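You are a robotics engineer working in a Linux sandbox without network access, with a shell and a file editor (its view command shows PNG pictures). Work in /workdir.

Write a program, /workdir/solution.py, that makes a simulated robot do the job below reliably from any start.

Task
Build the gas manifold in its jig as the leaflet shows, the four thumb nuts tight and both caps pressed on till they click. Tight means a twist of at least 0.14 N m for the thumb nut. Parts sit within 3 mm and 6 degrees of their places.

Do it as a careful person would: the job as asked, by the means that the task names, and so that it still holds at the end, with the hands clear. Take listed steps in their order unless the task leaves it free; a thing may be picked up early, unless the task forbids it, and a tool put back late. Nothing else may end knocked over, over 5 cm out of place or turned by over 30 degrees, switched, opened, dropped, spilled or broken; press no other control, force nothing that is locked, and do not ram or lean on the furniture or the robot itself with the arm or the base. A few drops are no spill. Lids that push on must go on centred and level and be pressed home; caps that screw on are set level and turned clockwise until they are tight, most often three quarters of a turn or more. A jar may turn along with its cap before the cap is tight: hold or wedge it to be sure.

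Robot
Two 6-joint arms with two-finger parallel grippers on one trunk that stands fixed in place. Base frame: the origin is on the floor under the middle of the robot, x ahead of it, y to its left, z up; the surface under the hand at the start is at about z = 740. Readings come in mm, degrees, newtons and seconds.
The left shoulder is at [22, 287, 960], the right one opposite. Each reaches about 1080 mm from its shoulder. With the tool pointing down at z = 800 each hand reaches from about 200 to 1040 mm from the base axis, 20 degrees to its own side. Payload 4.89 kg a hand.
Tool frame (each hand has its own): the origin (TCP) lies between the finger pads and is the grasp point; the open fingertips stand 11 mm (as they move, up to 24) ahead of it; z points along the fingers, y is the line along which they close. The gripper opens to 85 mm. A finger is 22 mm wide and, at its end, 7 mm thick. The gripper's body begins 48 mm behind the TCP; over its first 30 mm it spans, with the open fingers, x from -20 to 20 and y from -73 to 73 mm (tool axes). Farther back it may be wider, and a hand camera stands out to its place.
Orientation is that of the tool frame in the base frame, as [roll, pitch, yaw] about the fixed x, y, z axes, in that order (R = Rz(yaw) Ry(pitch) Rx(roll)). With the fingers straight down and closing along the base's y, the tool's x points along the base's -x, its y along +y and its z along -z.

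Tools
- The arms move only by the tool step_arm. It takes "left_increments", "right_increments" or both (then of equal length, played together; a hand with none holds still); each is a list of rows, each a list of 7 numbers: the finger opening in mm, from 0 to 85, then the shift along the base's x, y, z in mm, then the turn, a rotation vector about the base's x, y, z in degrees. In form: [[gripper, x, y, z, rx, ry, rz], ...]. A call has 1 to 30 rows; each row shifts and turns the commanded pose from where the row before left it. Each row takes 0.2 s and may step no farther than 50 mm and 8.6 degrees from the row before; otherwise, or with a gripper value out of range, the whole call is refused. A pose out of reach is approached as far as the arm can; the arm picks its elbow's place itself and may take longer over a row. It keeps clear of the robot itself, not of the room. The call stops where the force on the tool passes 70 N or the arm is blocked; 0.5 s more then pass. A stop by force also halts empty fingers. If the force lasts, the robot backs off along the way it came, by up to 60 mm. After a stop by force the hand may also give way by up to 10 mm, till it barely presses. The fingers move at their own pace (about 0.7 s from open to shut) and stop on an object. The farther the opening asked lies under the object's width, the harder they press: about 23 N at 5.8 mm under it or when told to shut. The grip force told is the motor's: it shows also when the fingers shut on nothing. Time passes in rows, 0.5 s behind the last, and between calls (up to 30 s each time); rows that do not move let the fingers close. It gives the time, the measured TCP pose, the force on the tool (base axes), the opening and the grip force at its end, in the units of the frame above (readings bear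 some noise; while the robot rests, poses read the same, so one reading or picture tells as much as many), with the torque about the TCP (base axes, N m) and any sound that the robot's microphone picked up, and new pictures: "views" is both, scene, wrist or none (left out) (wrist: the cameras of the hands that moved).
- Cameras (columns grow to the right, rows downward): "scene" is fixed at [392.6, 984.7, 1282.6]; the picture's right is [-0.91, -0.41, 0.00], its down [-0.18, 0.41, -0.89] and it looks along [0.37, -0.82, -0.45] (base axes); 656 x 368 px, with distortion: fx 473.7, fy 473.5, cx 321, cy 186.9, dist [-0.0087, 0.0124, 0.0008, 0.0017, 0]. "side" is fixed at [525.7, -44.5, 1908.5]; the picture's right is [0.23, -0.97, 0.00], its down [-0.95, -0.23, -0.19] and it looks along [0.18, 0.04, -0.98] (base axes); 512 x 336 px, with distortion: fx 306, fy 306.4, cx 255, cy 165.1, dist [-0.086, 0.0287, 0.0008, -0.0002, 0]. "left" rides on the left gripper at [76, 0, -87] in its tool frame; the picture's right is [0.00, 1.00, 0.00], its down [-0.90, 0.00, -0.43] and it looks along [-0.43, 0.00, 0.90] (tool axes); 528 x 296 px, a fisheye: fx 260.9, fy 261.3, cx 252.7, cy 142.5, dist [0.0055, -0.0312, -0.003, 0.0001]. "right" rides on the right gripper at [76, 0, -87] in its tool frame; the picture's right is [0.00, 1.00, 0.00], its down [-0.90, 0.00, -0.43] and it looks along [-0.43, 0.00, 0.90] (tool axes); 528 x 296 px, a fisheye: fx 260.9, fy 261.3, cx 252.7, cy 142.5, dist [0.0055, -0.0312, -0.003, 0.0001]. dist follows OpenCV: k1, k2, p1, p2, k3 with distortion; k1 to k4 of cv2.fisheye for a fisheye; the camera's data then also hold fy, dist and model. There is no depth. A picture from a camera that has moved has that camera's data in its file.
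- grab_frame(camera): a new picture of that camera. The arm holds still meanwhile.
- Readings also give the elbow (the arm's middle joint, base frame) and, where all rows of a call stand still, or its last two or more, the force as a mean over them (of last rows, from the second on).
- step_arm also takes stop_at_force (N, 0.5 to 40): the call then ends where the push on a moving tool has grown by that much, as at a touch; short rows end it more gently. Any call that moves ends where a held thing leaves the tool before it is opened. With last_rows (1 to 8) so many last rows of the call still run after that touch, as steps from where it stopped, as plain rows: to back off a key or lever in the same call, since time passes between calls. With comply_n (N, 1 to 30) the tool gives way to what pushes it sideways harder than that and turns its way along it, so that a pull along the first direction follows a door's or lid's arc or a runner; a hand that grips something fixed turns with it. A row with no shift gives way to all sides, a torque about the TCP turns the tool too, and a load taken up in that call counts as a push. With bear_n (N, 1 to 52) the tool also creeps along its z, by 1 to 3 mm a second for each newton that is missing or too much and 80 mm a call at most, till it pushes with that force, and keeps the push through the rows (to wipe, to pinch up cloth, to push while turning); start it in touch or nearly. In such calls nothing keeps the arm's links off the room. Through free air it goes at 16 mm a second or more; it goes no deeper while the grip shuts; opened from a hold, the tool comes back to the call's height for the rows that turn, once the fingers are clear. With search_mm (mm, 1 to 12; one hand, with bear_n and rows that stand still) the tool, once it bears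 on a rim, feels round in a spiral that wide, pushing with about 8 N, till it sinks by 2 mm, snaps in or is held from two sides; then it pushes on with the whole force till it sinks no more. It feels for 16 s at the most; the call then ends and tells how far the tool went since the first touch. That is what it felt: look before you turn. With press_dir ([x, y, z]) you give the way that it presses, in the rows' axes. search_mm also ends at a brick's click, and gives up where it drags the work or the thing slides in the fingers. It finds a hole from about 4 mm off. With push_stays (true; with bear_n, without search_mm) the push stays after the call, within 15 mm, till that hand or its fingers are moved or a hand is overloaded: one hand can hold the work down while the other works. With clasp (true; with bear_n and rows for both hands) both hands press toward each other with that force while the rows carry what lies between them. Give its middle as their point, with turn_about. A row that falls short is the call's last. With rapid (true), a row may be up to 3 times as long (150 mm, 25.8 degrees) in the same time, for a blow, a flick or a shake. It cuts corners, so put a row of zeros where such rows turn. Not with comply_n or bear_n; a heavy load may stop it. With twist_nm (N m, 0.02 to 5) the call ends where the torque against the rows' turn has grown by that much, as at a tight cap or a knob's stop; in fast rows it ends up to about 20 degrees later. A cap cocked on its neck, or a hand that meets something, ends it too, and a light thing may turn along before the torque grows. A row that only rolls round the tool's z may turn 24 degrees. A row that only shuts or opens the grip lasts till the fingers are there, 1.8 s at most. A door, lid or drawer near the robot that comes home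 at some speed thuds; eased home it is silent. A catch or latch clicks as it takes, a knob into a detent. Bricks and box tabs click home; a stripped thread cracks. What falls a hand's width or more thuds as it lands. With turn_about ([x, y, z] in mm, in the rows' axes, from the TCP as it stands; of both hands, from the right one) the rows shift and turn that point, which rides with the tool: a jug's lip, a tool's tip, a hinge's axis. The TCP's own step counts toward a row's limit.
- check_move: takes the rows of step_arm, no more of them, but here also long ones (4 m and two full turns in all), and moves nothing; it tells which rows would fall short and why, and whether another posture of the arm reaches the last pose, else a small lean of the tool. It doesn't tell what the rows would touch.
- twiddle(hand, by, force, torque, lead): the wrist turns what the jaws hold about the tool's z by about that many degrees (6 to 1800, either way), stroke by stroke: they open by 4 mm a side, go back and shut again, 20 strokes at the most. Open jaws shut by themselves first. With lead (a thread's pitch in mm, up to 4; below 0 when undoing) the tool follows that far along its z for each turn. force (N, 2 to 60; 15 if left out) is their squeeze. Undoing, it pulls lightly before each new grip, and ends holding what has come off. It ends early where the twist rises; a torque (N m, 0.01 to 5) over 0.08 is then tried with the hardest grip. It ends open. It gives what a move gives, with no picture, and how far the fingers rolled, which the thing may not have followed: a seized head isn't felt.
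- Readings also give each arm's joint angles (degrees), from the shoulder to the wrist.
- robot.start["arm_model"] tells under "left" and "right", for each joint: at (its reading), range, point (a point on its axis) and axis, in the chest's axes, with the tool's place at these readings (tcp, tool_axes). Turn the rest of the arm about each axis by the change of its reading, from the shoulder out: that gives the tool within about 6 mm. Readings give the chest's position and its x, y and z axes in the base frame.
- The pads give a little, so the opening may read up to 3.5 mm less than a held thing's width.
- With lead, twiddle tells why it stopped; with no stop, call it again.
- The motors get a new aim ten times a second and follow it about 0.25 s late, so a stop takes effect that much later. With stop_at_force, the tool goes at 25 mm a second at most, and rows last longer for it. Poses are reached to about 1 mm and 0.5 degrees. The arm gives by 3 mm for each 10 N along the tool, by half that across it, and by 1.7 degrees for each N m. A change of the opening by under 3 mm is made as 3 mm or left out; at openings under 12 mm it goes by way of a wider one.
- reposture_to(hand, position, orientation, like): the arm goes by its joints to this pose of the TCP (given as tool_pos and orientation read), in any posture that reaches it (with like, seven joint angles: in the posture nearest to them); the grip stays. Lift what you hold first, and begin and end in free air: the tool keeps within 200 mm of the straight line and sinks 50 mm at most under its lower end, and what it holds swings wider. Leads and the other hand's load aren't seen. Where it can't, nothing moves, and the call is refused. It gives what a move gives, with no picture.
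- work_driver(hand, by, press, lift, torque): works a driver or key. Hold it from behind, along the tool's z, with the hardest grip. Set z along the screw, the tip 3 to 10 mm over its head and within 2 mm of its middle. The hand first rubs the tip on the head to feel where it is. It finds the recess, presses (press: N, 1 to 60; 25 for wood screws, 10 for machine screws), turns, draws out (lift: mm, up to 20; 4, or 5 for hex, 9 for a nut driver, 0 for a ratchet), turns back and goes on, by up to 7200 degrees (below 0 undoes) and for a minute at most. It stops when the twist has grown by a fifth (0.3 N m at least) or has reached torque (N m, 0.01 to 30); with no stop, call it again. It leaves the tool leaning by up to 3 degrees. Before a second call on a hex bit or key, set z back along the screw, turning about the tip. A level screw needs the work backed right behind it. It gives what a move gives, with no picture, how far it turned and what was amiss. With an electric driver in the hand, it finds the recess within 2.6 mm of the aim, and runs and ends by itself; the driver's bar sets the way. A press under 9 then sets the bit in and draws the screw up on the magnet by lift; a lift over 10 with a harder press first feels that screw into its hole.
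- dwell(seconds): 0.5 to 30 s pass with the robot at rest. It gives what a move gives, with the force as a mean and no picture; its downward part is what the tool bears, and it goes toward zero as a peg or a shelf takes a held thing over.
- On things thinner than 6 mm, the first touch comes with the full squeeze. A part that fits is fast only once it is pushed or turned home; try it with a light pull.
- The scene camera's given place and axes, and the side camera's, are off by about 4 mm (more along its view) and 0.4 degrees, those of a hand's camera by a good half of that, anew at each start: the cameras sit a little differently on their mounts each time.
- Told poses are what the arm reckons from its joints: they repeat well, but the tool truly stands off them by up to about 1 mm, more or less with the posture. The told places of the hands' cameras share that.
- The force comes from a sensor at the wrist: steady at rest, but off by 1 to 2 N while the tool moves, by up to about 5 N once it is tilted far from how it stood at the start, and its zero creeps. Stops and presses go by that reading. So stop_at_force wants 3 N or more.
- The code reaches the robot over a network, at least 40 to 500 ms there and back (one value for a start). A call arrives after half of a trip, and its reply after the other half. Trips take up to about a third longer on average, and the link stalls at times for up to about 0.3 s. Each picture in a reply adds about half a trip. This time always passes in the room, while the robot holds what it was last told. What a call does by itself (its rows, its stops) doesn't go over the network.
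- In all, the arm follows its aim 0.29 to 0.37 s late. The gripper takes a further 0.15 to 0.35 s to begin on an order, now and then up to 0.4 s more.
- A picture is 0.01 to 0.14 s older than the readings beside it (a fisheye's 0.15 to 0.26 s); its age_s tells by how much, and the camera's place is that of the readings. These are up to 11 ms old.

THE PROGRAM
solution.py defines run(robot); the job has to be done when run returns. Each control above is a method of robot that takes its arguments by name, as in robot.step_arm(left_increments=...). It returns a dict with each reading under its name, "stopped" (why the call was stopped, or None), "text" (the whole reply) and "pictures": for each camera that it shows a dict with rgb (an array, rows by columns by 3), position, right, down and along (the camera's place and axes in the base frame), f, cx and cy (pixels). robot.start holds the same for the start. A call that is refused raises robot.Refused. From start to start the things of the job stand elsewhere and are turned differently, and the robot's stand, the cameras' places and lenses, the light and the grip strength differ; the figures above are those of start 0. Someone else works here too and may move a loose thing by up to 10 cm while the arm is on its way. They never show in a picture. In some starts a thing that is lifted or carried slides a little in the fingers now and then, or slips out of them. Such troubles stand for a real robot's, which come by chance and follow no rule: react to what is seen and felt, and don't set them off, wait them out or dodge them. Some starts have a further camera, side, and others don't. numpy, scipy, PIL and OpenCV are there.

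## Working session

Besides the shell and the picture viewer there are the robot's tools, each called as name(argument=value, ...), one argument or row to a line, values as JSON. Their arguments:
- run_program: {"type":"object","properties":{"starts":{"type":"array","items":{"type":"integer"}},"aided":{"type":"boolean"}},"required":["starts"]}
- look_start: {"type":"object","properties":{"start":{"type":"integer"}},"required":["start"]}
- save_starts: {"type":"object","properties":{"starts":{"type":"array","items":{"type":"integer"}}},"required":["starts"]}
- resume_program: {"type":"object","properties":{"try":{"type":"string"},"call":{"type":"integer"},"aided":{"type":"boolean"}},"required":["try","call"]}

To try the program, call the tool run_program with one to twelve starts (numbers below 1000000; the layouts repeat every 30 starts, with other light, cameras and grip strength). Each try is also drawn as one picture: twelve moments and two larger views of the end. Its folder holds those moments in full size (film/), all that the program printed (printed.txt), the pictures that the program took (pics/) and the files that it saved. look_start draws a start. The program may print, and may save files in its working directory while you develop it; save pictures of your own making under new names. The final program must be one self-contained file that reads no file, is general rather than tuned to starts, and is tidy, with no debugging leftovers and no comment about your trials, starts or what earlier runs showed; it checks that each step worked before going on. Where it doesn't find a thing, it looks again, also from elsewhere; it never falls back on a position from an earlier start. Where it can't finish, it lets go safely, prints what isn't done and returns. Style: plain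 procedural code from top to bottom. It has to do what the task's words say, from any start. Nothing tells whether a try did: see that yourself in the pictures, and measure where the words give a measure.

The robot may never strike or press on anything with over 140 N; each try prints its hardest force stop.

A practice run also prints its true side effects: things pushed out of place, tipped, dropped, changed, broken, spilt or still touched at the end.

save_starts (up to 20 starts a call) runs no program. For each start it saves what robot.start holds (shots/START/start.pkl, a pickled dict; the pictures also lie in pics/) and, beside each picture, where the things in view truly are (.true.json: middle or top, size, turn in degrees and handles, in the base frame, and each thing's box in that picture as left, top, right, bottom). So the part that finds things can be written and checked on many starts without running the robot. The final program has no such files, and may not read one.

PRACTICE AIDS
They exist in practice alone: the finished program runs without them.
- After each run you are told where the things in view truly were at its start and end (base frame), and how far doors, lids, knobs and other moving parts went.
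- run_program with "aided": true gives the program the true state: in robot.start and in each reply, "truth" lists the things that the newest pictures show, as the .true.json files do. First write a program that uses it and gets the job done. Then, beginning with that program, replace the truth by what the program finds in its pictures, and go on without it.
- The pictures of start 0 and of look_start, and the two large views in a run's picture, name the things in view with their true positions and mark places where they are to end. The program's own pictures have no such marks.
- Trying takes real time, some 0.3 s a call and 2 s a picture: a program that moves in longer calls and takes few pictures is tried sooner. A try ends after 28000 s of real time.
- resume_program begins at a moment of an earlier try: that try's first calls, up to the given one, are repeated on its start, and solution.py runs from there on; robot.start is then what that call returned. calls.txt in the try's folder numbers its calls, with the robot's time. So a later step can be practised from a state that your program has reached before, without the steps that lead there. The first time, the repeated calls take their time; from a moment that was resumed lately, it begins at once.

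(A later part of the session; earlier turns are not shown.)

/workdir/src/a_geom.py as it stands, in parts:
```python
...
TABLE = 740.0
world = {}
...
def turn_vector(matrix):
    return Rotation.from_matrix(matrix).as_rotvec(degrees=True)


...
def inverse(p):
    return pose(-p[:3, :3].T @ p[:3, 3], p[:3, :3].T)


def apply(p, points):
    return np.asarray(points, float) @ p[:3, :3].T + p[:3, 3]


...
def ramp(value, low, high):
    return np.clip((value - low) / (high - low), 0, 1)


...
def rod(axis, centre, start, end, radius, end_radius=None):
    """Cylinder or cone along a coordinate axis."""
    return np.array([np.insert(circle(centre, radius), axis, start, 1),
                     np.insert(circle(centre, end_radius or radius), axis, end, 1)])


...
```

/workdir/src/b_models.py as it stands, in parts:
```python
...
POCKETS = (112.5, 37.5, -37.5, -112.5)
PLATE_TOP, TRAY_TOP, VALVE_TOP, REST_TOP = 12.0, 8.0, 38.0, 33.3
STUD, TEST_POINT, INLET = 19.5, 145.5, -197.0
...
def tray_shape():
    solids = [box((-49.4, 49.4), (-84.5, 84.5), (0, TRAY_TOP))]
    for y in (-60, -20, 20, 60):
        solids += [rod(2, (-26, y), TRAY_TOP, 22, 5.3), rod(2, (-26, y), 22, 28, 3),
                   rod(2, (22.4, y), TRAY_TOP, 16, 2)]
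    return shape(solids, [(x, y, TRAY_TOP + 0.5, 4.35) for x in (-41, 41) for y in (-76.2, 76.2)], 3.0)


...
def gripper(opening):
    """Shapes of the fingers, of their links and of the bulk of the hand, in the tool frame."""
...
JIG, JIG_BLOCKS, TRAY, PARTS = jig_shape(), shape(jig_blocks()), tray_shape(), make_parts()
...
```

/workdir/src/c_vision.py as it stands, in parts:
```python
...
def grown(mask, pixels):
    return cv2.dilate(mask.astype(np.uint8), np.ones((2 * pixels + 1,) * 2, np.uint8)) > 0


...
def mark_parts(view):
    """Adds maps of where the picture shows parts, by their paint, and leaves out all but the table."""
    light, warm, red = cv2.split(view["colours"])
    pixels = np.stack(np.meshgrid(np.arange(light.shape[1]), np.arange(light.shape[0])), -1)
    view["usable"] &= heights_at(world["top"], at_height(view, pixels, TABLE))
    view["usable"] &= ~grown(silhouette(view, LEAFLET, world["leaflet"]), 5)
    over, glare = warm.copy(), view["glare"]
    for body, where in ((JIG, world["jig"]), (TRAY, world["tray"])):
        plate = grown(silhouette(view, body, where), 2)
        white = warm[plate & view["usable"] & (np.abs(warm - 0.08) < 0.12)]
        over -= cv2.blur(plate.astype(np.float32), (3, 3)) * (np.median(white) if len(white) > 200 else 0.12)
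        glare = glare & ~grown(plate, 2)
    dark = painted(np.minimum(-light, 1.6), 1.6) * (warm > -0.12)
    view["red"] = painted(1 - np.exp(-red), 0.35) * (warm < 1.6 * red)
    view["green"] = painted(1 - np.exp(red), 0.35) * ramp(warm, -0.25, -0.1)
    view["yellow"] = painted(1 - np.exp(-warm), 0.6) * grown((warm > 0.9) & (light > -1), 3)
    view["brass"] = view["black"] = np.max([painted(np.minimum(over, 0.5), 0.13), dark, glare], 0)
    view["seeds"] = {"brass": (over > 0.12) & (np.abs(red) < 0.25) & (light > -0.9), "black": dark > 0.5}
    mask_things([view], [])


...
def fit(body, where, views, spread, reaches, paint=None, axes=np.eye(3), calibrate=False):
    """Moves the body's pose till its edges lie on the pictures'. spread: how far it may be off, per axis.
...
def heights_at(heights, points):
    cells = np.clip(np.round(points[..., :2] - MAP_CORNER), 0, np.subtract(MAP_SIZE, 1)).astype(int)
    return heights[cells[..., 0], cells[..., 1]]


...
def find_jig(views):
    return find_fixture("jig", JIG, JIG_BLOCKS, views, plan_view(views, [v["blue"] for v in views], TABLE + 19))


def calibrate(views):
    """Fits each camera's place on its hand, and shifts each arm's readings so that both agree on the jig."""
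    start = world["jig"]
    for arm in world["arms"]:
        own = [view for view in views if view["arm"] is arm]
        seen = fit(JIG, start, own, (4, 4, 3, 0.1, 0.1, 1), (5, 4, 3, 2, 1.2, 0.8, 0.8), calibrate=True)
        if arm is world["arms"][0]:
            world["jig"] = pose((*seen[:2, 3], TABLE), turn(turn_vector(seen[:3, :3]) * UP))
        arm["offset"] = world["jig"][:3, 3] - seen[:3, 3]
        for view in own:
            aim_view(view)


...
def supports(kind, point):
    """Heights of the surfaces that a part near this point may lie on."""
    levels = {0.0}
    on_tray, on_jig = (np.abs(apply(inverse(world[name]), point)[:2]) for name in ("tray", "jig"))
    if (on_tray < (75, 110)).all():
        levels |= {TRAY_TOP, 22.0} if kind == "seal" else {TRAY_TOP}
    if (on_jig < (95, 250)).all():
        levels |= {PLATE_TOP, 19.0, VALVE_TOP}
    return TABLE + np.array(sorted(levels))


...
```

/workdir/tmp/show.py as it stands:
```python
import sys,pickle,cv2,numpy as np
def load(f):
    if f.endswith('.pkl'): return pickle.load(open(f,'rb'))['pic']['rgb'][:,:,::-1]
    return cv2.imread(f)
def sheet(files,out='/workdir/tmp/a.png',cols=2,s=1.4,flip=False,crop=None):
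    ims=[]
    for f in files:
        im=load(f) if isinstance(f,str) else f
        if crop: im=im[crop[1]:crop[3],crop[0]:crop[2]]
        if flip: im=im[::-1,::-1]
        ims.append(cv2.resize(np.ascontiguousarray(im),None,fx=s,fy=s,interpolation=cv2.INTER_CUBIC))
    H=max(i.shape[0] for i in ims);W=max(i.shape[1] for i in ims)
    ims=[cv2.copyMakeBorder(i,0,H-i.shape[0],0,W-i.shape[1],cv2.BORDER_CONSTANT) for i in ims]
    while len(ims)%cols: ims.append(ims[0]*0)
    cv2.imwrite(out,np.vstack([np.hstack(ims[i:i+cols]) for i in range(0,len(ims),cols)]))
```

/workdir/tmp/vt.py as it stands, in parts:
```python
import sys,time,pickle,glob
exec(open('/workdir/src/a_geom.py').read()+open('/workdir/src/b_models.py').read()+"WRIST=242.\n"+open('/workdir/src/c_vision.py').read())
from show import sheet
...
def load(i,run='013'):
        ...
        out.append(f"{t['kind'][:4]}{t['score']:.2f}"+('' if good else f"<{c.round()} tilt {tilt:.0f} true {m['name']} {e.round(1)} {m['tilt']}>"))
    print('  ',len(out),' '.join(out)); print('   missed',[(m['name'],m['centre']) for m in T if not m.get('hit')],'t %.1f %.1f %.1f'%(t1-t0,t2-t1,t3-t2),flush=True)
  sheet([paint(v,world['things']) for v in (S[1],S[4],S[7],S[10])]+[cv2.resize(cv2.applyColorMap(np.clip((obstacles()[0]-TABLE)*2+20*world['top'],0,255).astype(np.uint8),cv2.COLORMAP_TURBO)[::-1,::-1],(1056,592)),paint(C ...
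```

View /workdir/tmp/a.png

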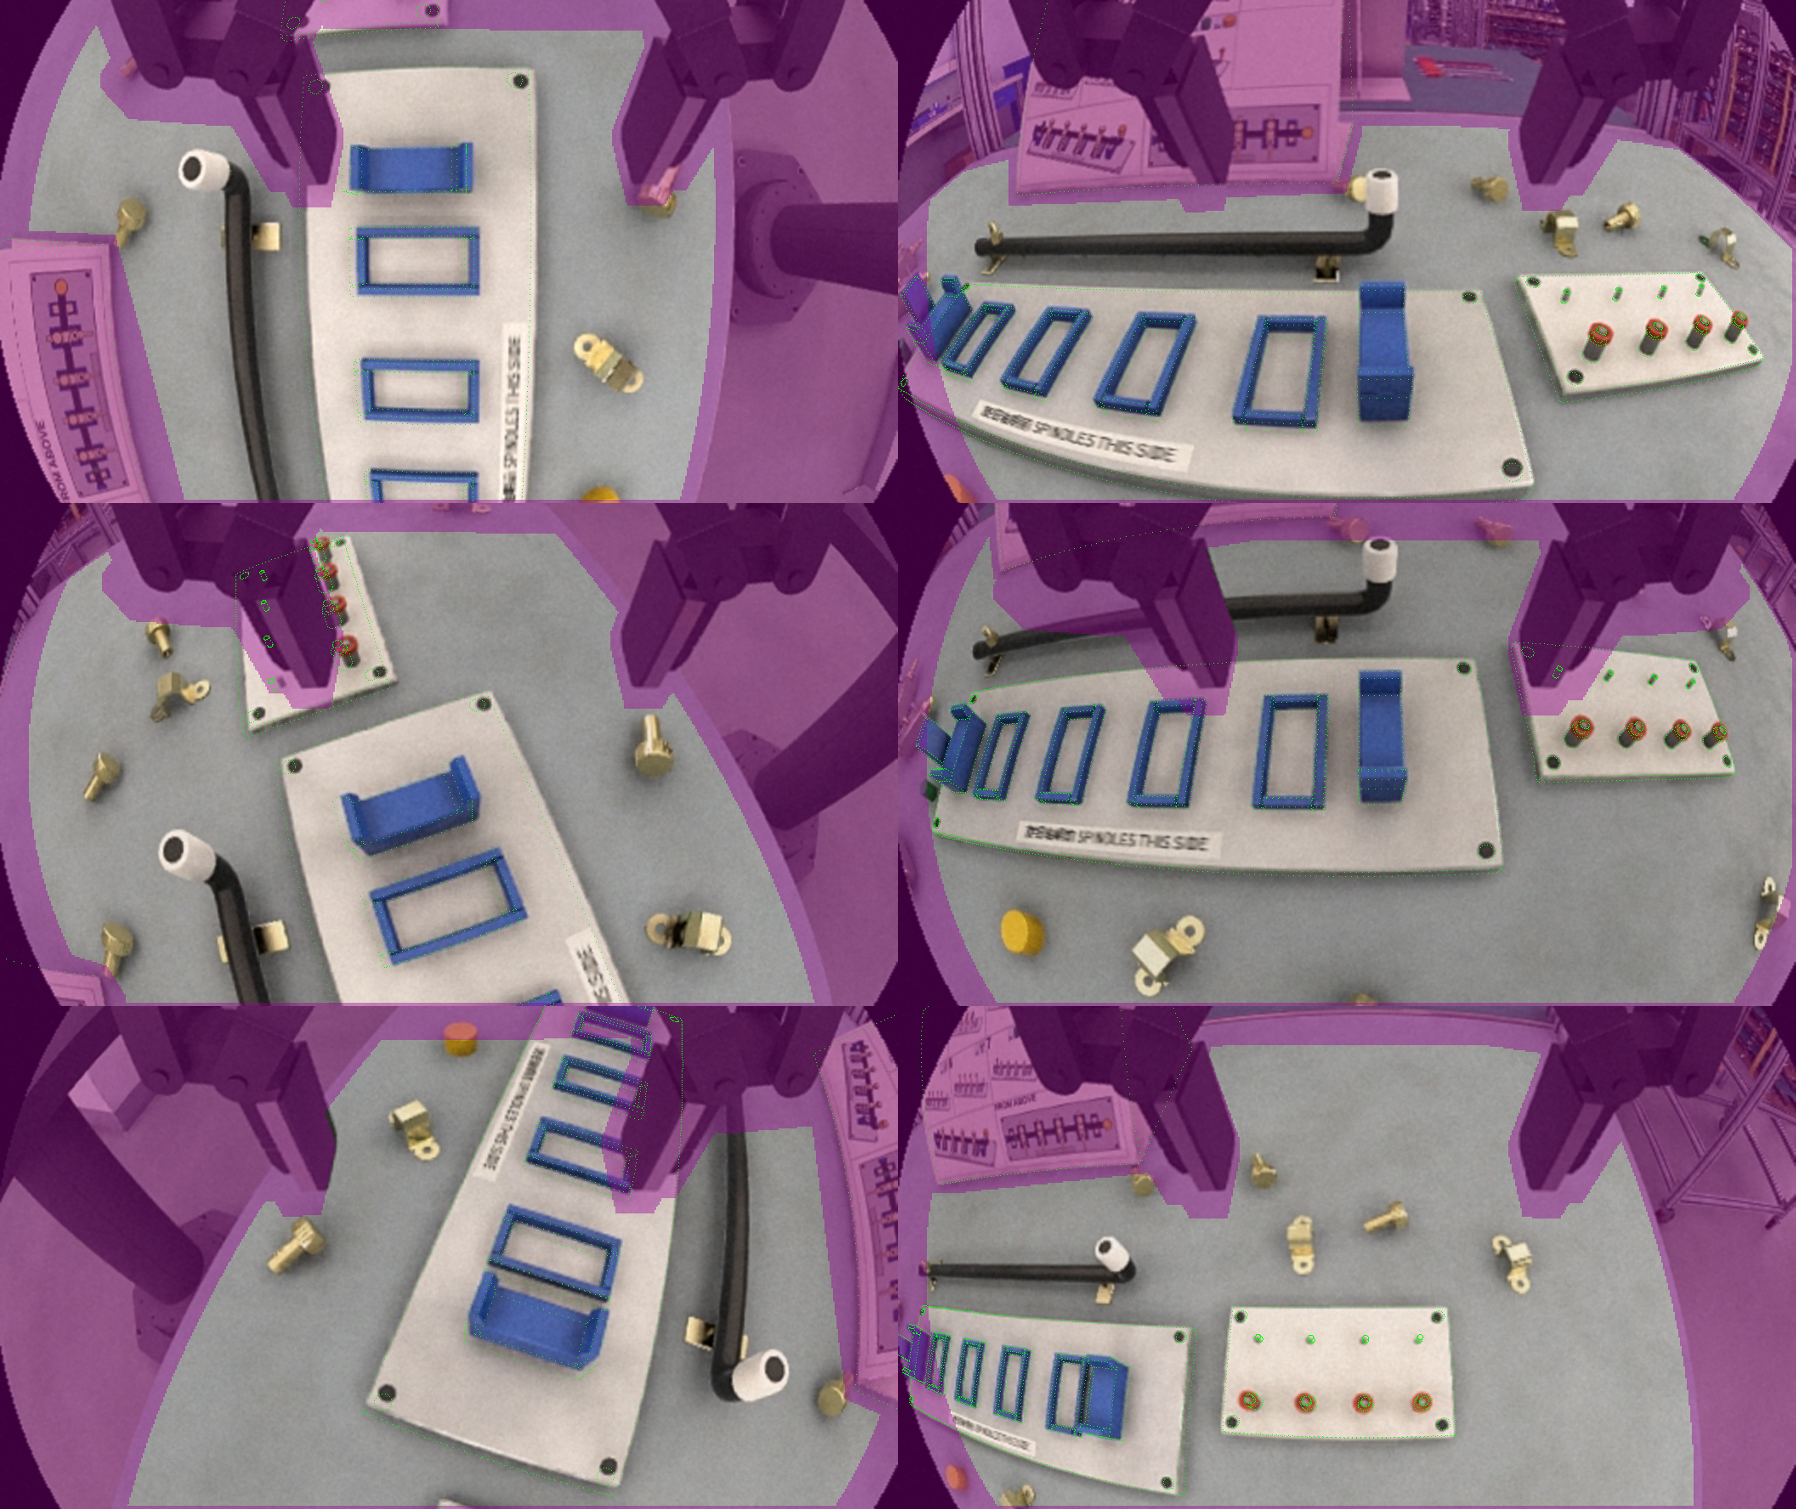

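```bash
cd /workdir && python - <<'E'
s=open('src/c_vision.py').read()
s=s.replace('''        seen = fit(JIG, start, own, (4, 4, 3, 0.1, 0.1, 1), (5, 4, 3, 2, 1.2, 0.8, 0.8), calibrate=True)
''','''        seen = fit(JIG_BLOCKS, start, own, (4, 4, 3, 0.1, 0.1, 1), (10, 7, 5, 3, 2), "blue", calibrate=True)
        seen = fit(JIG, seen, own, (4, 4, 3, 0.1, 0.1, 1), (1.5, 1.2, 0.8, 0.8), calibrate=True)
''')
s=s.replace('''    levels = {0.0}
    on_tray, on_jig = (np.abs(apply(inverse(world[name]), point)[:2]) for name in ("tray", "jig"))
    if (on_tray < (75, 110)).all():
        levels |= {TRAY_TOP, 22.0} if kind == "seal" else {TRAY_TOP}
    if (on_jig < (95, 250)).all():
        levels |= {PLATE_TOP, 19.0, VALVE_TOP}
    return TABLE + np.array(sorted(levels))
''','''    around = heights_at(world["fixed"], point[:2] + np.mgrid[-16:17, -16:17].reshape(2, -1).T)
    levels, counts = np.unique(np.round(around - TABLE), return_counts=True)
    levels = set(levels[counts > 0.06 * len(around)]) or {0}
    if kind == "seal" and TRAY_TOP in levels:
        levels.add(PEG_SHOULDER)
    if abs(apply(inverse(world["jig"]), point)[0]) < 60 and PLATE_TOP in levels:
        levels.add(VALVE_TOP)
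    return TABLE + np.array(sorted(levels))
''')
s=s.replace('grown((warm > 0.9) & (light > -1), 3)','grown(warm > 0.6 - 0.8 * np.minimum(light + 0.3, 0), 3)')
open('src/c_vision.py','w').write(s)
s=open('src/b_models.py').read()
s=s.replace('PLATE_TOP, TRAY_TOP, VALVE_TOP, REST_TOP = 12.0, 8.0, 38.0, 33.3','PLATE_TOP, VALVE_TOP, REST_TOP, TRAY_TOP, PEG_SHOULDER = 12.0, 38.0, 33.3, 8.0, 22.0')
s=s.replace('TRAY_TOP, 22, 5.3), rod(2, (-26, y), 22, 28, 3)','TRAY_TOP, PEG_SHOULDER, 5.3), rod(2, (-26, y), PEG_SHOULDER, 28, 3)')
open('src/b_models.py','w').write(s)
E
cd tmp; cat > cv.py <<'E'
from vt import *
for i in map(int,sys.argv[1:]):
  S,C,T=load(i)
  find_jig(S); calibrate(S+C)
  for a in world['arms']:
    v=[v for v in S if v['arm'] is a][0]
    u=dict(v,free=v['lens'],dark=ramp(-v['colours'][...,0],.5,.9))
    w=fit(gripper(85)['fingers'],v['tool'],[u],(3,3,3,0,0,0),(3,2,1,.7),'dark',axes=v['tool'][:3,:3])
    res=np.array([(fit(JIG,world['jig'],[v],(3,3,3,0,0,0.5),(3,2,1,1))-world['jig'])[:3,3] for v in C if v['arm'] is a])
    print(i,a['name'][0],a['mount'][:3,3],turn_vector(a['mount'][:3,:3]),a['offset'],'fingers',(inverse(v['tool'])@w)[:3,3],'res',np.abs(res).max(0))
E
(OMP_NUM_THREADS=1 python cv.py 0 1 6 9 10 11 > o1.txt 2>&1 &  OMP_NUM_THREADS=1 python cv.py 13 18 20 24 26 28 > o2.txt 2>&1; wait); cat o1.txt o2.txt
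```

```text
0 l [1.82 1.06 1.18] [-0.11  0.21 -0.2 ] [ 0.    0.   -0.95] fingers [-0.48 -0.04 -2.39] res [0.13 0.24 0.44]
0 r [ 3.27 -1.53 -0.43] [0.18 0.37 0.16] [-1.63 -1.05 -0.97] fingers [-2.34  0.53 -0.25] res [0.57 0.54 1.18]
1 l [-1.32  2.49  0.1 ] [-0.22 -0.1   0.13] [ 0.    0.   -1.02] fingers [-0.9   0.07 -1.37] res [0.19 0.46 0.56]
1 r [-1.73  1.98  1.32] [0.   0.13 0.17] [-1.08 -0.64 -0.74] fingers [-3.85  0.03  0.24] res [0.56 0.4  1.05]
6 l [ 0.54  0.72 -1.24] [-0.12  0.1  -0.04] [ 0.    0.   -0.53] fingers [-0.23 -0.18 -1.53] res [0.38 0.18 0.12]
6 r [0.63 0.93 0.01] [ 0.22 -0.03  0.05] [-0.82  1.48 -0.51] fingers [-2.85 -1.04 -0.48] res [0.49 0.2  1.1 ]
9 l [-0.35  1.94 -2.63] [-0.17 -0.   -0.33] [ 0.    0.   -0.59] fingers [-0.95 -0.2  -1.97] res [0.33 0.28 0.52]
9 r [ 0.28 -0.36  2.02] [0.25 0.07 0.02] [-0.77  2.39  0.22] fingers [-2.14 -0.79  0.01] res [0.49 0.32 0.45]
10 l [-1.01  0.41  5.76] [-0.03  0.27 -0.1 ] [ 0.    0.   -0.19] fingers [-1.37 -0.91 -1.77] res [0.44 0.24 0.74]
10 r [ 0.04 -1.36 -0.74] [ 0.05 -0.02  0.12] [-1.55  0.13  0.35] fingers [-2.38  0.54 -0.13] res [0.3  0.31 0.73]
11 l [ 3.12  0.52 -2.32] [ 0.21 -0.07  0.23] [ 0.    0.   -0.51] fingers [-0.83  0.34 -1.43] res [0.63 0.38 0.26]
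11 r [2.35 0.1  2.57] [0.04 0.17 0.23] [-1.35  1.42 -0.26] fingers [-2.12 -0.65 -0.36] res [0.45 0.33 0.43]
13 l [-1.   -2.06 -3.47] [ 0.06 -0.13  0.33] [0.   0.   0.37] fingers [-1.01  0.18 -1.13] res [0.32 0.53 0.78]
13 r [0.59 2.93 1.11] [-0.15  0.4  -0.29] [-0.04 -2.18 -0.8 ] fingers [-1.74  1.81 -0.72] res [0.59 0.33 0.88]
18 l [0.15 0.78 1.36] [0.17 0.2  0.15] [ 0.    0.   -0.79] fingers [-1.43 -0.46 -1.85] res [0.42 0.2  0.17]
18 r [ 2.73  0.51 -0.74] [ 0.2  -0.03 -0.07] [ 0.1  -1.19 -0.11] fingers [-2.1   1.06 -0.23] res [0.4  0.21 0.39]
20 l [-2.04 -0.49 -3.83] [-0.14  0.15  0.1 ] [ 0.    0.   -0.85] fingers [-0.94  0.49 -2.35] res [0.26 0.21 0.17]
20 r [ 1.   -1.19  5.85] [-0.02 -0.25 -0.01] [-1.07  1.14 -0.32] fingers [-3.07 -0.5  -0.2 ] res [0.56 0.48 1.23]
24 l [2.02 0.74 8.9 ] [0.26 0.24 0.39] [ 0.  0. -0.] fingers [-2.46  0.17 -2.  ] res [0.49 0.24 0.7 ]
24 r [-1.03  0.2   0.28] [ 0.07 -0.05 -0.27] [ 1.24  1.5  -0.76] fingers [-0.59  0.12 -1.02] res [0.22 0.14 1.24]
26 l [ 1.82  1.16 -3.18] [0.09 0.3  0.25] [ 0.    0.   -0.53] fingers [-0.12  0.06 -2.05] res [0.23 0.15 0.47]
26 r [1.09 1.87 2.37] [0.4  0.02 0.42] [-1.88  0.26 -0.17] fingers [-2.8  -0.48 -0.89] res [0.29 0.39 0.39]
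28 l [ 0.57  1.06 -0.18] [-0.14  0.05  0.22] [ 0.    0.   -0.99] fingers [-0.53  0.63 -2.14] res [0.42 0.08 0.45]
28 r [-0.45 -1.11  3.72] [ 0.05 -0.21 -0.18] [-0.63  1.79  0.13] fingers [-0.88 -1.28 -0.27] res [0.5  0.37 1.38]
```

```bash
cd /workdir/tmp && sed -i "s/out.append(f\"{t\['kind'\]\[:4\]}{t\['score'\]:.2f}\"+('' if good/out.append(('' if good and t['score']>.7 else f\"{t['kind'][:4]}{t['score']:.2f}\")+('' if good/" vt.py && sed -i "s/' '.join(out)); print('   missed'/' '.join(filter(None,out)),sorted(t['kind'] for t in world['things'])==sorted(s['kind'] for s in make_seats()),'missed'/; s/^    print(i,ok,ok2,'jig'.*/    print(i,ok,ok2,end=' ')/" vt.py && (OMP_NUM_THREADS=1 python vt.py 0 1 6 9 10 11 > o1.txt 2>&1 &  OMP_NUM_THREADS=1 python vt.py 13 18 20 24 26 28 > o2.txt 2>&1; wait); cat o1.txt o2.txt
```

```text
0 True True    19  True missed [] t 0.5 4.0 10.1
1 True True    19 seal0.74<[ 866. -217.  760.] tilt 46 true spigot seal [ 2.1 -1.7 -4.2] 0> seal0.70<[ 866. -257.  759.] tilt 48 true spigot seal [ 1.9 -1.9 -4.6] 0> seal0.59<[ 870. -303.  755.] tilt 45 true spigot seal [ 5.6 -7.5 -8.5] 0> test0.75<[869. 514. 747.] tilt 9 true test point cap [ 0.7 -1.  -1.1] 0> True missed [] t 0.5 4.2 8.7
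6 True True    19 pipe0.64 sadd0.65 sadd0.62 sadd0.67 nut0.80<[ 916. -416.  741.] tilt 70 true thumb nut [ 3.5 -0.3 -8.2] 77> True missed [] t 0.4 3.9 14.7
9 True True    19 test0.73<[994. 359. 747.] tilt 15 true stud valve [  33.8 -190.9  -12.6] 0> sadd0.70<[995.  51. 752.] tilt 136 true thumb nut [-7.8  5.6  3.4] 77> False missed [] t 0.4 3.8 9.6
10 True True    19 pipe0.68 test0.70<[989. 372. 747.] tilt 17 true test point cap [-0.6 -1.3 -0.6] 0> True missed [] t 0.4 3.9 8.6
11 True True    19  True missed [] t 0.4 3.7 9.6
13 True True    19 valv0.83<[847. 376. 761.] tilt 13 true stud valve [ 0.  -1.4  0.8] 0> nut0.79<[ 752. -361.  743.] tilt 77 true thumb nut [ 2.3 -1.4 -6.2] 77> True missed [] t 0.5 4.2 10.2
18 True True    19 nut0.86<[ 721. -197.  749.] tilt 78 true thumb nut [ 0.8  0.  -1.7] 90> True missed [] t 0.4 3.6 8.1
20 True True    19  True missed [] t 0.4 3.7 9.5
24 True True    19 pipe0.67 nut0.79<[ 784. -110.  749.] tilt 78 true thumb nut [ 1.7 -0.5 -3.9] 96> True missed [] t 0.4 3.8 9.5
26 True True    19 seal0.64<[ 864. -216.  760.] tilt 47 true spigot seal [ 0.1 -0.9 -3.5] 0> test0.73<[1005.  231.  747.] tilt 14 true test point cap [ 1.5 -0.7 -1.1] 0> True missed [] t 0.5 3.9 10.2
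28 True True    19  True missed [] t 0.4 3.5 8.7
```

```bash
cd /workdir && ls old; cut -c1-420 runs/012_start0/printed.txt | head -70; cut -c1-200 runs/012_start0/calls.txt | tail -n 45 | head -32
```

```text
a_geom.py
down t 218.6 l [670.8, -23.4, 768.6] err [0.6 0.2 0.1] [179.8, -35.1, -114.8] F [0.4, 0.9, 1.1] T [0.03, 0.03, -0.02] o 40.3 0.1  []
shut t 220.2 l [670.8, -23.4, 768.8] err [0.6 0.2 0.3] [179.8, -35.1, -114.8] F [0.3, 1.0, 2.0] T [0.04, -0.01, 0.01] o 22.1 23.0  []
[ 0.11947651  0.         20.48304041] [-0.6678277  -0.00080305 -0.74431547]
lift t 222.2 l [670.9, -23.3, 869.1] err [0.7 0.3 0.6] [179.8, -35.0, -114.8] F [0.1, 0.7, 0.0] T [0.0, 0.03, -0.01] o 22.1 23.2  []
[-1.75156355e-03 -8.03045287e-04  9.99998144e-01]
high t 226.8 l [811.0, 226.0, 881.7] err [ 1.   1.6 -0.6] [179.7, 41.9, 179.9] F [1.0, 0.2, -1.5] T [0.04, 0.12, 0.02] o 22.1 22.8  []
over t 228.6 l [811.1, 225.6, 842.3] err [ 1.1  1.2 -0. ] [179.7, 41.9, 179.9] F [0.9, -0.3, -1.6] T [0.1, 0.1, 0.08] o 22.1 22.7  []
    thumb nut [1024.0, -151.0, 749.0] -48.0 77
    thumb nut [1019.0, -24.0, 749.0] -29.0 77
    thumb nut [826.0, 227.0, 814.0] 144.0 4
in t 231.2 l [811.5, 225.9, 837.6] err [1.5 1.5 0. ] [179.7, 42.0, 179.9] F [1.4, 0.0, -0.2] T [0.05, 0.13, 0.05] o 22.1 22.7 stopped in row 9 (left hand): the force  []
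left to go 0.2981891157832024
    thumb nut [1024.0, -151.0, 749.0] -48.0 77
    thumb nut [1019.0, -24.0, 749.0] -29.0 77
    thumb nut [826.0, 227.0, 810.0] 144.0 4
search t 235.4 l [810.2, 225.6, 829.9] err [0. 0. 0.] [-179.3, 42.5, -179.4] F [1.2, -0.3, -0.3] T [0.09, 0.12, 0.03] o 21.6 22.2 stopped in row 3 (left hand): it sank an ['the left tool went since the first touch: [-1.0, 0.0, -7.5]']
stopped in row 3 (left hand): it sank and bears again, or is held from two sides; the commanded pose is now the measured one left to go -7.401810884216843
    thumb nut [1024.0, -151.0, 749.0] -48.0 77
    thumb nut [1019.0, -24.0, 749.0] -29.0 77
    thumb nut [825.0, 226.0, 802.0] 144.0 1
    thumb nut [1024.0, -151.0, 749.0] -48.0 77
    thumb nut [1019.0, -24.0, 749.0] -29.0 77
    thumb nut [825.0, 225.0, 802.0] 144.0 0
tw0 t 242.3 l [824.0, 224.3, 834.8] err [ 0.4 -0.1  0.3] [179.8, 0.1, -179.8] F [-0.4, 0.3, -0.1] T [-0.03, -0.06, 0.0] o 35.5 0.0  []
clock: 294.5
left_tool_pos: [824.9, 224.6, 832.6]
left_orientation: [-179.8, 0.4, -179.8]
left_contact_force: [-0.3, -0.7, -0.1]
left_mean force: [-0.31, -0.4, -0.26]
left_torque: [0.1, -0.03, 0.01]
left_opening: 32.9
left_grasp_force: 0.1
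left_joint angles: [4.5, 49.0, 0.0, 66.0, 115.3, 89.8, 4.7]
left_elbow: [379.0, 387.9, 1238.9]
right_tool_pos: [600.5, -350.7, 949.0]
right_orientation: [179.9, 0.0, -179.8]
right_contact_force: [-0.1, 0.1, -0.7]
right_mean force: [-0.11, 0.05, -0.63]
right_torque: [-0.05, -0.03, 0.01]
right_opening: 24.0
right_grasp_force: 0.0
right_joint angles: [-7.0, 11.2, 0.0, 107.1, 118.3, 89.9, -7.2]
right_elbow: [143.0, -422.9, 1377.0]
chest position: [0.0, 0.1, 959.9]
chest axes: [[1.0, 0.0, 0.0], [0.0, 1.0, 0.0], [0.0, 0.0, 1.0]]
fingers rolled: 720.0
strokes: 6
{'stopped': None, 'clock': 294.5, 'fingers rolled': 720.0, 'strokes': 6, 'truth': [{'name': 'manifold pipe', 'centre': [805.0, 100.0, 807.0], 'size': [387.0, 44.0, 67.0], 'yaw': -90.0, 'tilt': 0, 'foot_top_z': [774.0, 841.0]}, {'name': 'stud valve', 'centre': [797.0, 75.0, 772.0], 'size': [24.0, 101.0, 40.0], 'yaw': -90.0, 'tilt': 0, 'foot_top_z': [752.0, 792.0]}, {'name': 'spigot seal', 'centre': [805.0, 225.0, 780.
    thumb nut [1024.0, -151.0, 749.0] -48.0 77
    thumb nut [1019.0, -24.0, 749.0] -29.0 77
    thumb nut [825.0, 225.0, 801.0] 144.0 0
clock: 346.3
left_tool_pos: [825.2, 225.0, 832.8]
left_orientation: [-179.8, 0.8, -179.7]
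left_contact_force: [-0.5, -0.7, -0.8]
left_mean force: [-0.35, -0.78, -0.75]
left_torque: [0.11, -0.07, -0.01]
left_opening: 32.9
left_grasp_force: 0.0
left_joint angles: [4.5, 48.8, 0.0, 66.4, 116.0, 89.9, 4.8]
left_elbow: [378.0, 387.8, 1239.9]
right_tool_pos: [600.5, -350.7, 949.0]
right_orientation: [179.9, 0.0, -179.8]
right_contact_force: [-0.4, 0.0, -0.7]
right_mean force: [-0.31, 0.15, -0.61]
right_torque: [-0.02, -0.07, 0.01]
right_opening: 24.0
right_grasp_force: 0.1
right_joint angles: [-7.0, 11.2, 0.0, 107.1, 118.3, 89.9, -7.2]
right_elbow: [143.0, -422.9, 1377.0]
146 240.3 s step_arm
147 240.5 s grab_frame
148 242.3 s step_arm
149 242.4 s grab_frame
150 294.5 s twiddle
151 294.6 s grab_frame
152 346.3 s twiddle
153 346.5 s grab_frame
154 398.7 s twiddle
155 398.9 s grab_frame
156 413.4 s twiddle
157 413.5 s grab_frame
158 414.8 s step_arm
159 416.4 s step_arm
160 417.8 s step_arm
161 417.9 s grab_frame
162 419.6 s step_arm
163 421.0 s step_arm
164 423.2 s step_arm
165 424.5 s step_arm
166 425.9 s step_arm
167 426.1 s grab_frame
168 430.2 s step_arm
169 430.3 s grab_frame
170 435.6 s step_arm
171 435.7 s grab_frame
172 437.2 s step_arm
173 438.3 s step_arm
174 438.5 s grab_frame
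175 440.3 s step_arm
176 441.7 s step_arm
177 441.8 s grab_frame
```

```bash
cd /workdir && grep -n "def run" -A70 solution.py | cut -c1-220 | head -60; grep -v "^left_\|^right_\|^chest\|^    \|^{" runs/012_start0/printed.txt | tail -n 32 | cut -c1-330; grep -h "stopped in" runs/0*/printed.txt | sed 's/.*stopped in/stopped in/' | cut -c1-260 | sed 's/row [0-9]*//' | sort | uniq -c | sort -rn | head -20; grep -h "joints allow" runs/*/printed.txt | head -2 | cut -c1-300; ls runs/012_start0
```

```text
67:def run(robot):
68-    begin(robot)
69-    st=robot.start['pictures']; pts=[]
70-    for c in('left','right'):
71-        p=st[c]; im=p['rgb'].astype(float)+5; v,u=np.nonzero((im[...,2]>1.9*im[...,0])&(im[...,2]>1.4*im[...,1])&(im[...,2]>50))
72-        m=np.c_[(u-p['cx'])/p['f'],(v-p['cy'])/p['f']]; t=np.linalg.norm(m,axis=1)+1e-9
73-        d=np.c_[m*(np.sin(t)/t)[:,None],np.cos(t)]@np.array([p['right'],p['down'],p['along']]); q=p['position']+d*((765-p['position'][2])/d[:,2])[:,None]
74-        pts+=list(q[(d[:,2]<-.2)&(q[:,0]>600)&(q[:,0]<1000)&(abs(q[:,1])<500)])
75-    pts=np.array(pts); lo,hi=np.percentile(pts,[2,98],axis=0); J=(lo+hi)/2-[0,10,0]; print(J)
76-    for h,ys,dy in(('right',(-430,-250,-70),-150),('left',(560,350,140),110)):
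77-        m=1 if h=='left' else -1
78-        for i,(x,y) in enumerate([(690,y) for y in ys[::-1]]+[(850,y) for y in ys]):
79-            goto(h,[x,y,980],ori(0),85); snap(h,f'{h}_s{i}')
80-        c=np.array([J[0]-30,J[1]+dy,880])
81-        for i,(yaw,pit,d) in enumerate([(-110,0,0),(0,0,0),(110,0,0),(0,30,0),(90*m,-30,0)]):
82-            goto(h,c,ori(yaw,pit),85); snap(h,f'{h}_c{i}')
83-        goto(h,[520,520*m,1000],ori(0))
84-    if abs(J[1]-100)<25 and robot.start['left_tool_pos'][0]==542.0:
85-        goto('left',[620,230,960],ori(-90,55)); 
86-        for yaw in(0,90):
87-            goto('right',[620,0,900],ori(yaw),85)
88-            for g in(85,40,15):
89-                grip('right',g); snap('left',f'mirror{yaw}_{g}')
90-        goto('right',[620,0,830],ori(0),85); snap('left','mirror0_low')
91-        goto('right',[620,0,830],ori(-90),85); snap('left','mirror-90_low')
92-        goto('right',[620,0,830],ori(90),85); snap('left','mirror90_low')
fingers rolled: 720.0
strokes: 6
clock: 346.3
fingers rolled: 720.0
strokes: 6
clock: 398.7
fingers rolled: 720.0
strokes: 6
clock: 413.4
fingers rolled: 31.0
strokes: 2
stopped: the twist at the wrist rose to the torque asked for
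shut t 421.0 l [776.9, 341.2, 772.1] err [0.4 0.2 0.1] [-179.9, 0.0, -179.7] F [-0.1, -0.5, 0.3] T [0.09, -0.01, 0.0] o 14.9 22.8  []
over t 425.9 l [804.5, 257.1, 850.7] err [ 0.4 -0.3 -0.1] [-179.9, 0.0, 179.8] F [-0.6, -0.2, 0.1] T [0.07, -0.08, -0.01] o 14.9 22.9  []
in t 430.2 l [804.7, 257.4, 837.9] err [0.6 0.  0. ] [-179.9, 0.0, 179.8] F [0.4, 0.1, 1.5] T [0.01, 0.04, 0.0] o 14.9 22.8 stopped in row 17 (left hand): the force []
left to go -8.899999999999977
search t 435.6 l [806.1, 258.4, 834.3] err [0. 0. 0.] [179.7, -0.2, 179.7] F [-0.1, 0.0, 0.7] T [0.01, 0.02, 0.0] o 14.9 22.5 stopped in row 3 (left hand): it sank an ['the left tool went since the first touch: [1.4, 0.7, -3.3]', 'heard: snap']
ight_elbow: [143.0, -422.9, 1377.0]
left joints allow a turn about the tool's z of: [170.0, -170.0]
the left tool went since the first touch: [1.4, 0.7, -3.3]
heard: snap
stopped in row 3 (left hand): it sank and bears again, or is held from two sides; the commanded pose is now the measured one left to go -12.5
shut t 445.9 l [686.2, 170.8, 773.0] err [ 0.7 -0.2  0. ] [-179.8, -0.1, -179.9] F [0.0, -0.1, 0.7] T [0.05, -0.02, 0.01] o 26.9 22.6  []
over t 452.9 l [804.5, -84.6, 877.0] err [0.4 0.5 0.2] [-179.9, 0.1, -90.1] F [-0.4, -0.2, -0.2] T [0.05, -0.05, 0.0] o 26.9 23.0  []
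in t 457.8 l [804.1, -84.2, 860.9] err [0.  0.9 0. ] [-179.9, 0.0, -90.0] F [0.2, -0.2, 0.6] T [0.08, 0.01, 0.01] o 26.9 22.9 stopped in row 20 (left hand): the force []
left to go -11.899999999999977
search t 467.5 l [805.8, -84.6, 852.4] err [0. 0. 0.] [179.8, 0.3, -89.3] F [-0.6, -0.2, 1.6] T [0.06, -0.08, 0.04] o 26.9 22.4 stopped in row 3 (left hand): it sank an ['the left tool went since the first touch: [1.6, -0.2, -8.7]', 'heard: snap']
ght_elbow: [143.0, -422.9, 1377.0]
left joints allow a turn about the tool's z of: [290.0, -50.0]
the left tool went since the first touch: [1.6, -0.2, -8.7]
heard: snap
stopped in row 3 (left hand): it sank and bears again, or is held from two sides; the commanded pose is now the measured one left to go -20.399999999999977
      8 stopped in  (left hand): the force on the tool changed by as much as was asked; the commanded pose now lies on the row's line, as far along as the tool got
      4 stopped in  (right hand): the force []
      4 stopped in  (right hand): the forc []
      4 stopped in  (left hand): the force []
      3 stopped in  (left hand): the held t []
      3 stopped in  (left hand): the force  []
      1 stopped in  (left hand): the force  ['stops so far: 1, the hardest at 75 N']
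      1 stopped in  (left hand): it sank and bears again, or is held from two sides; the commanded pose is now the measured one left to go -7.401810884216843
      1 stopped in  (left hand): it sank and bears again, or is held from two sides; the commanded pose is now the measured one left to go -20.399999999999977
      1 stopped in  (left hand): it sank and bears again, or is held from two sides; the commanded pose is now the measured one left to go -12.5
      1 stopped in  (left hand): it sank an ['the left tool went since the first touch: [1.6, -0.2, -8.7]', 'heard: snap']
      1 stopped in  (left hand): it sank an ['the left tool went since the first touch: [1.4, 0.7, -3.3]', 'heard: snap']
      1 stopped in  (left hand): it sank an ['the left tool went since the first touch: [0.8, -0.1, -8.2]', 'stops so far: 1, the hardest at 75 N']
      1 stopped in  (left hand): it sank an ['the left tool went since the first touch: [-1.0, 0.0, -7.5]']
left joints allow a turn about the tool's z of: [180.0, -160.0]
dict_keys(['stopped', 'text', 'clock', 'left_tool_pos', 'left_orientation', 'left_contact_force', 'left_torque', 'left_opening', 'left_grasp_force', 'left_joint angles', 'left_elbow', 'right_tool_pos', 'right_orientation', 'right_contact_force', 'right_torque', 'right_opening', 'right_grasp_force', 
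calls.txt
film
film.png
g_done.pkl
g_hover.pkl
g_in.pkl
g_over.pkl
g_search.pkl
n_done.pkl
n_hover.pkl
n_in.pkl
n_over.pkl
n_search.pkl
n_shut.pkl
pics
printed.txt
solution.py
t_0.pkl
t_1.pkl
t_2.pkl
t_3.pkl
t_down.pkl
t_hover.pkl
y_done.pkl
y_hover.pkl
y_in.pkl
y_over.pkl
y_search.pkl
```

```bash
cd /workdir && grep -n "def run" -A60 runs/012_start0/solution.py | cut -c1-230; grep -h "held t" runs/0*/printed.txt | cut -c1-420 | head -4; grep -h "75 N" -B3 -A1 runs/0*/printed.txt | cut -c1-300 | head -12; grep -l "held t" runs/*/printed.txt
```

```text
67:def run(robot):
68-    begin(robot)
69-    h='left'
70-    by(h,[0,0,40])
71-    ax=rz(65)@ry(77)@UP
72-    c=np.array([661.0,-45,749.3])+12.5*ax+[-.8,0,0]
73-    R=ori(65,-35); off=R[:,2]*20
74-    goto(h,c+[0,0,150]-off,R,40); goto(h,c+[0,0,30]-off); snap(h,'n_hover')
75-    goto(h,c-off,ds=8); say(h,'down'); grip(h,0); say(h,'shut'); snap(h,'n_shut'); p,Q=pose(h); e=Q.T@(c-p); e[1]=0; a=Q.T@ax; print(e,a)
76-    r=by(h,[0,0,100],ds=20); say(h,'lift')
77-    if r['stopped']: return
78-    R=ori(0,42); print(R@a); T=jig(h,19.5,112.5,52+30)-R@e
79-    r=goto(h,T+[0,0,45],R); say(h,'high'); goto(h,T+[0,0,5],ds=10); say(h,'over'); r=snap(h,'n_over'); tell(r,'nut')
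80-    goto(h,T-[0,0,14],ds=1.0,stop_at_force=4); say(h,'in'); print('left to go',pose(h)[0][2]-T[2]); r=snap(h,'n_in'); tell(r,'nut')
81-    r=step(h,[[0,0,0,0,0,0,0]]*3,bear_n=6,search_mm=4,press_dir=[0,0,-1]); say(h,'search'); print(r['stopped'],'left to go',pose(h)[0][2]-T[2]); r=snap(h,'n_search'); tell(r,'nut')
82-    grip(h,36); by(h,[0,0,30]); r=snap(h,'n_done'); tell(r,'nut')
83-    z=[t['centre'][2] for t in r['truth'] if 'nut' in t['name'] and t['tilt']<20][0]
84-    T=jig(h,19.5,112.5,z-740+17.5-9+24)
85-    goto(h,T+[0,0,35],ori(0),34); r=snap(h,'t_hover'); goto(h,T,ds=8); say(h,'tw0'); r=snap(h,'t_down')
86-    for i in range(4):
87-        r=robot.twiddle(hand=h,by=720,lead=0.8,torque=0.2); S['last'].update(r); print(r['text']); print({k:v for k,v in r.items() if not k.startswith(('left','right','text','chest'))})
88-        r=snap(h,f't_{i}'); tell(r,'nut')
89-        if S['last']['stopped']: break
90-    S['cmd'][h]=pose(h); S['grip'][h]=34
91-    by(h,[0,0,60])
92-    for name,c,H,d,y,top in(('g',(776.5,341.),17,15,145.5,41.5),('y',(685.5,171.),18,27,-197,66.5)):
93-        c=np.array([*c,740+H-9+24])
94-        goto(h,c+[0,0,130],ori(0),d+16); goto(h,c+[0,0,25]); snap(h,name+'_hover'); S['cmd'][h]=pose(h); goto(h,c,ds=8); grip(h,0); say(h,'shut')
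95-        r=by(h,[0,0,130],ds=20)
96-        if r['stopped']: say(h,'lost'); continue
97-        T=jig(h,0,y,33.3+top+c[2]-740)
98-        goto(h,T+[0,0,30],ori(90) if name=='y' else ori(0)); S['cmd'][h]=pose(h); goto(h,T+[0,0,4],ds=10); say(h,'over'); r=snap(h,name+'_over'); tell(r,'cap')
99-        goto(h,T-[0,0,18],ds=1.0,stop_at_force=4); say(h,'in'); print('left to go',pose(h)[0][2]-T[2]); r=snap(h,name+'_in'); tell(r,'cap')
100-        r=step(h,[[0,0,0,0,0,0,0]]*3,bear_n=20,search_mm=3,press_dir=[0,0,-1]); say(h,'search'); print(r['text'][-400:],'left to go',pose(h)[0][2]-T[2]); r=snap(h,name+'_search'); tell(r,'cap')
101-        grip(h,d+14); by(h,[0,0,50]); r=snap(h,name+'_done'); tell(r,'cap'); tell(r,'manif')
lift t 48.1 l [875.5, 477.1, 836.8] err [0. 0. 0.] [-180.0, -0.3, 18.1] F [0.0, 0.1, -0.6] T [-0.01, 0.02, -0.01] o 0.0 16.7 stopped in row 4 (left hand): the held t []
lift t 165.3 l [915.4, 131.1, 859.1] err [0. 0. 0.] [179.9, -0.2, -90.6] F [-0.2, -0.3, 0.1] T [0.06, -0.05, -0.01] o 0.0 17.2 stopped in row 6 (left hand): the held t []
lift t 173.4 l [916.0, 132.6, 850.1] err [0. 0. 0.] [179.9, -0.2, -90.5] F [-0.3, -0.5, -0.4] T [0.09, -0.05, -0.02] o 0.0 17.0 stopped in row 2 (left hand): the held t []
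down t 290.9 l [665.9, -21.8, 768.8] err [0.4 0.2 0.3] [-180.0, -34.9, -102.9] F [0.6, 0.5, 1.0] T [0.07, 0.1, -0.05] o 40.3 0.0  ['stops so far: 1, the hardest at 75 N']
shut t 292.2 l [666.0, -21.6, 769.2] err [0.5 0.4 0.7] [-180.0, -35.0, -102.9] F [0.6, 0.4, 1.9] T [0.04, 0.08, -0.04] o 22.8 23.5  ['stops so far: 1, the hardest at 75 N']
[-0.03323247  0.         20.83746306] [-0.66912939 -0.0017006  -0.74314397]
lift t 294.2 l [665.8, -21.5, 858.8] err [0.3 0.5 0.3] [180.0, -34.9, -102.9] F [0.7, 0.4, -0.4] T [-0.01, 0.11, -0.06] o 22.8 22.7  ['stops so far: 1, the hardest at 75 N']
[-3.33838635e-07 -1.70059571e-03  9.99998554e-01]
high t 299.0 l [809.7, 224.5, 883.1] err [0.1 0.1 0.6] [179.8, 41.9, 179.9] F [0.9, -0.6, -2.0] T [0.11, 0.04, 0.08] o 22.8 22.8  ['stops so far: 1, the hardest at 75 N']
over t 300.6 l [810.2, 224.1, 843.8] err [ 0.6 -0.3  1.3] [179.8, 42.1, 179.9] F [1.9, -0.4, 1.8] T [0.03, 0.11, 0.01] o 22.8 23.2  ['stops so far: 1, the hardest at 75 N']
    thumb nut [1024.0, -151.0, 749.0] -48.0 77
    thumb nut [1019.0, -24.0, 749.0] -29.0 77
    thumb nut [825.0, 227.0, 815.0] 142.0 12
    thumb nut [967.0, -264.0, 749.0] 38.0 77
in t 303.0 l [810.2, 224.2, 839.5] err [ 0.6 -0.2  0. ] [179.8, 42.0, 179.9] F [0.9, -0.2, -0.1] T [0.09, 0.01, 0.06] o 22.8 22.8 stopped in row 8 (left hand): the force  ['stops so far: 1, the hardest at 75 N']
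runs/007_start0/printed.txt
runs/008_start0/printed.txt
runs/009_start0/printed.txt
```

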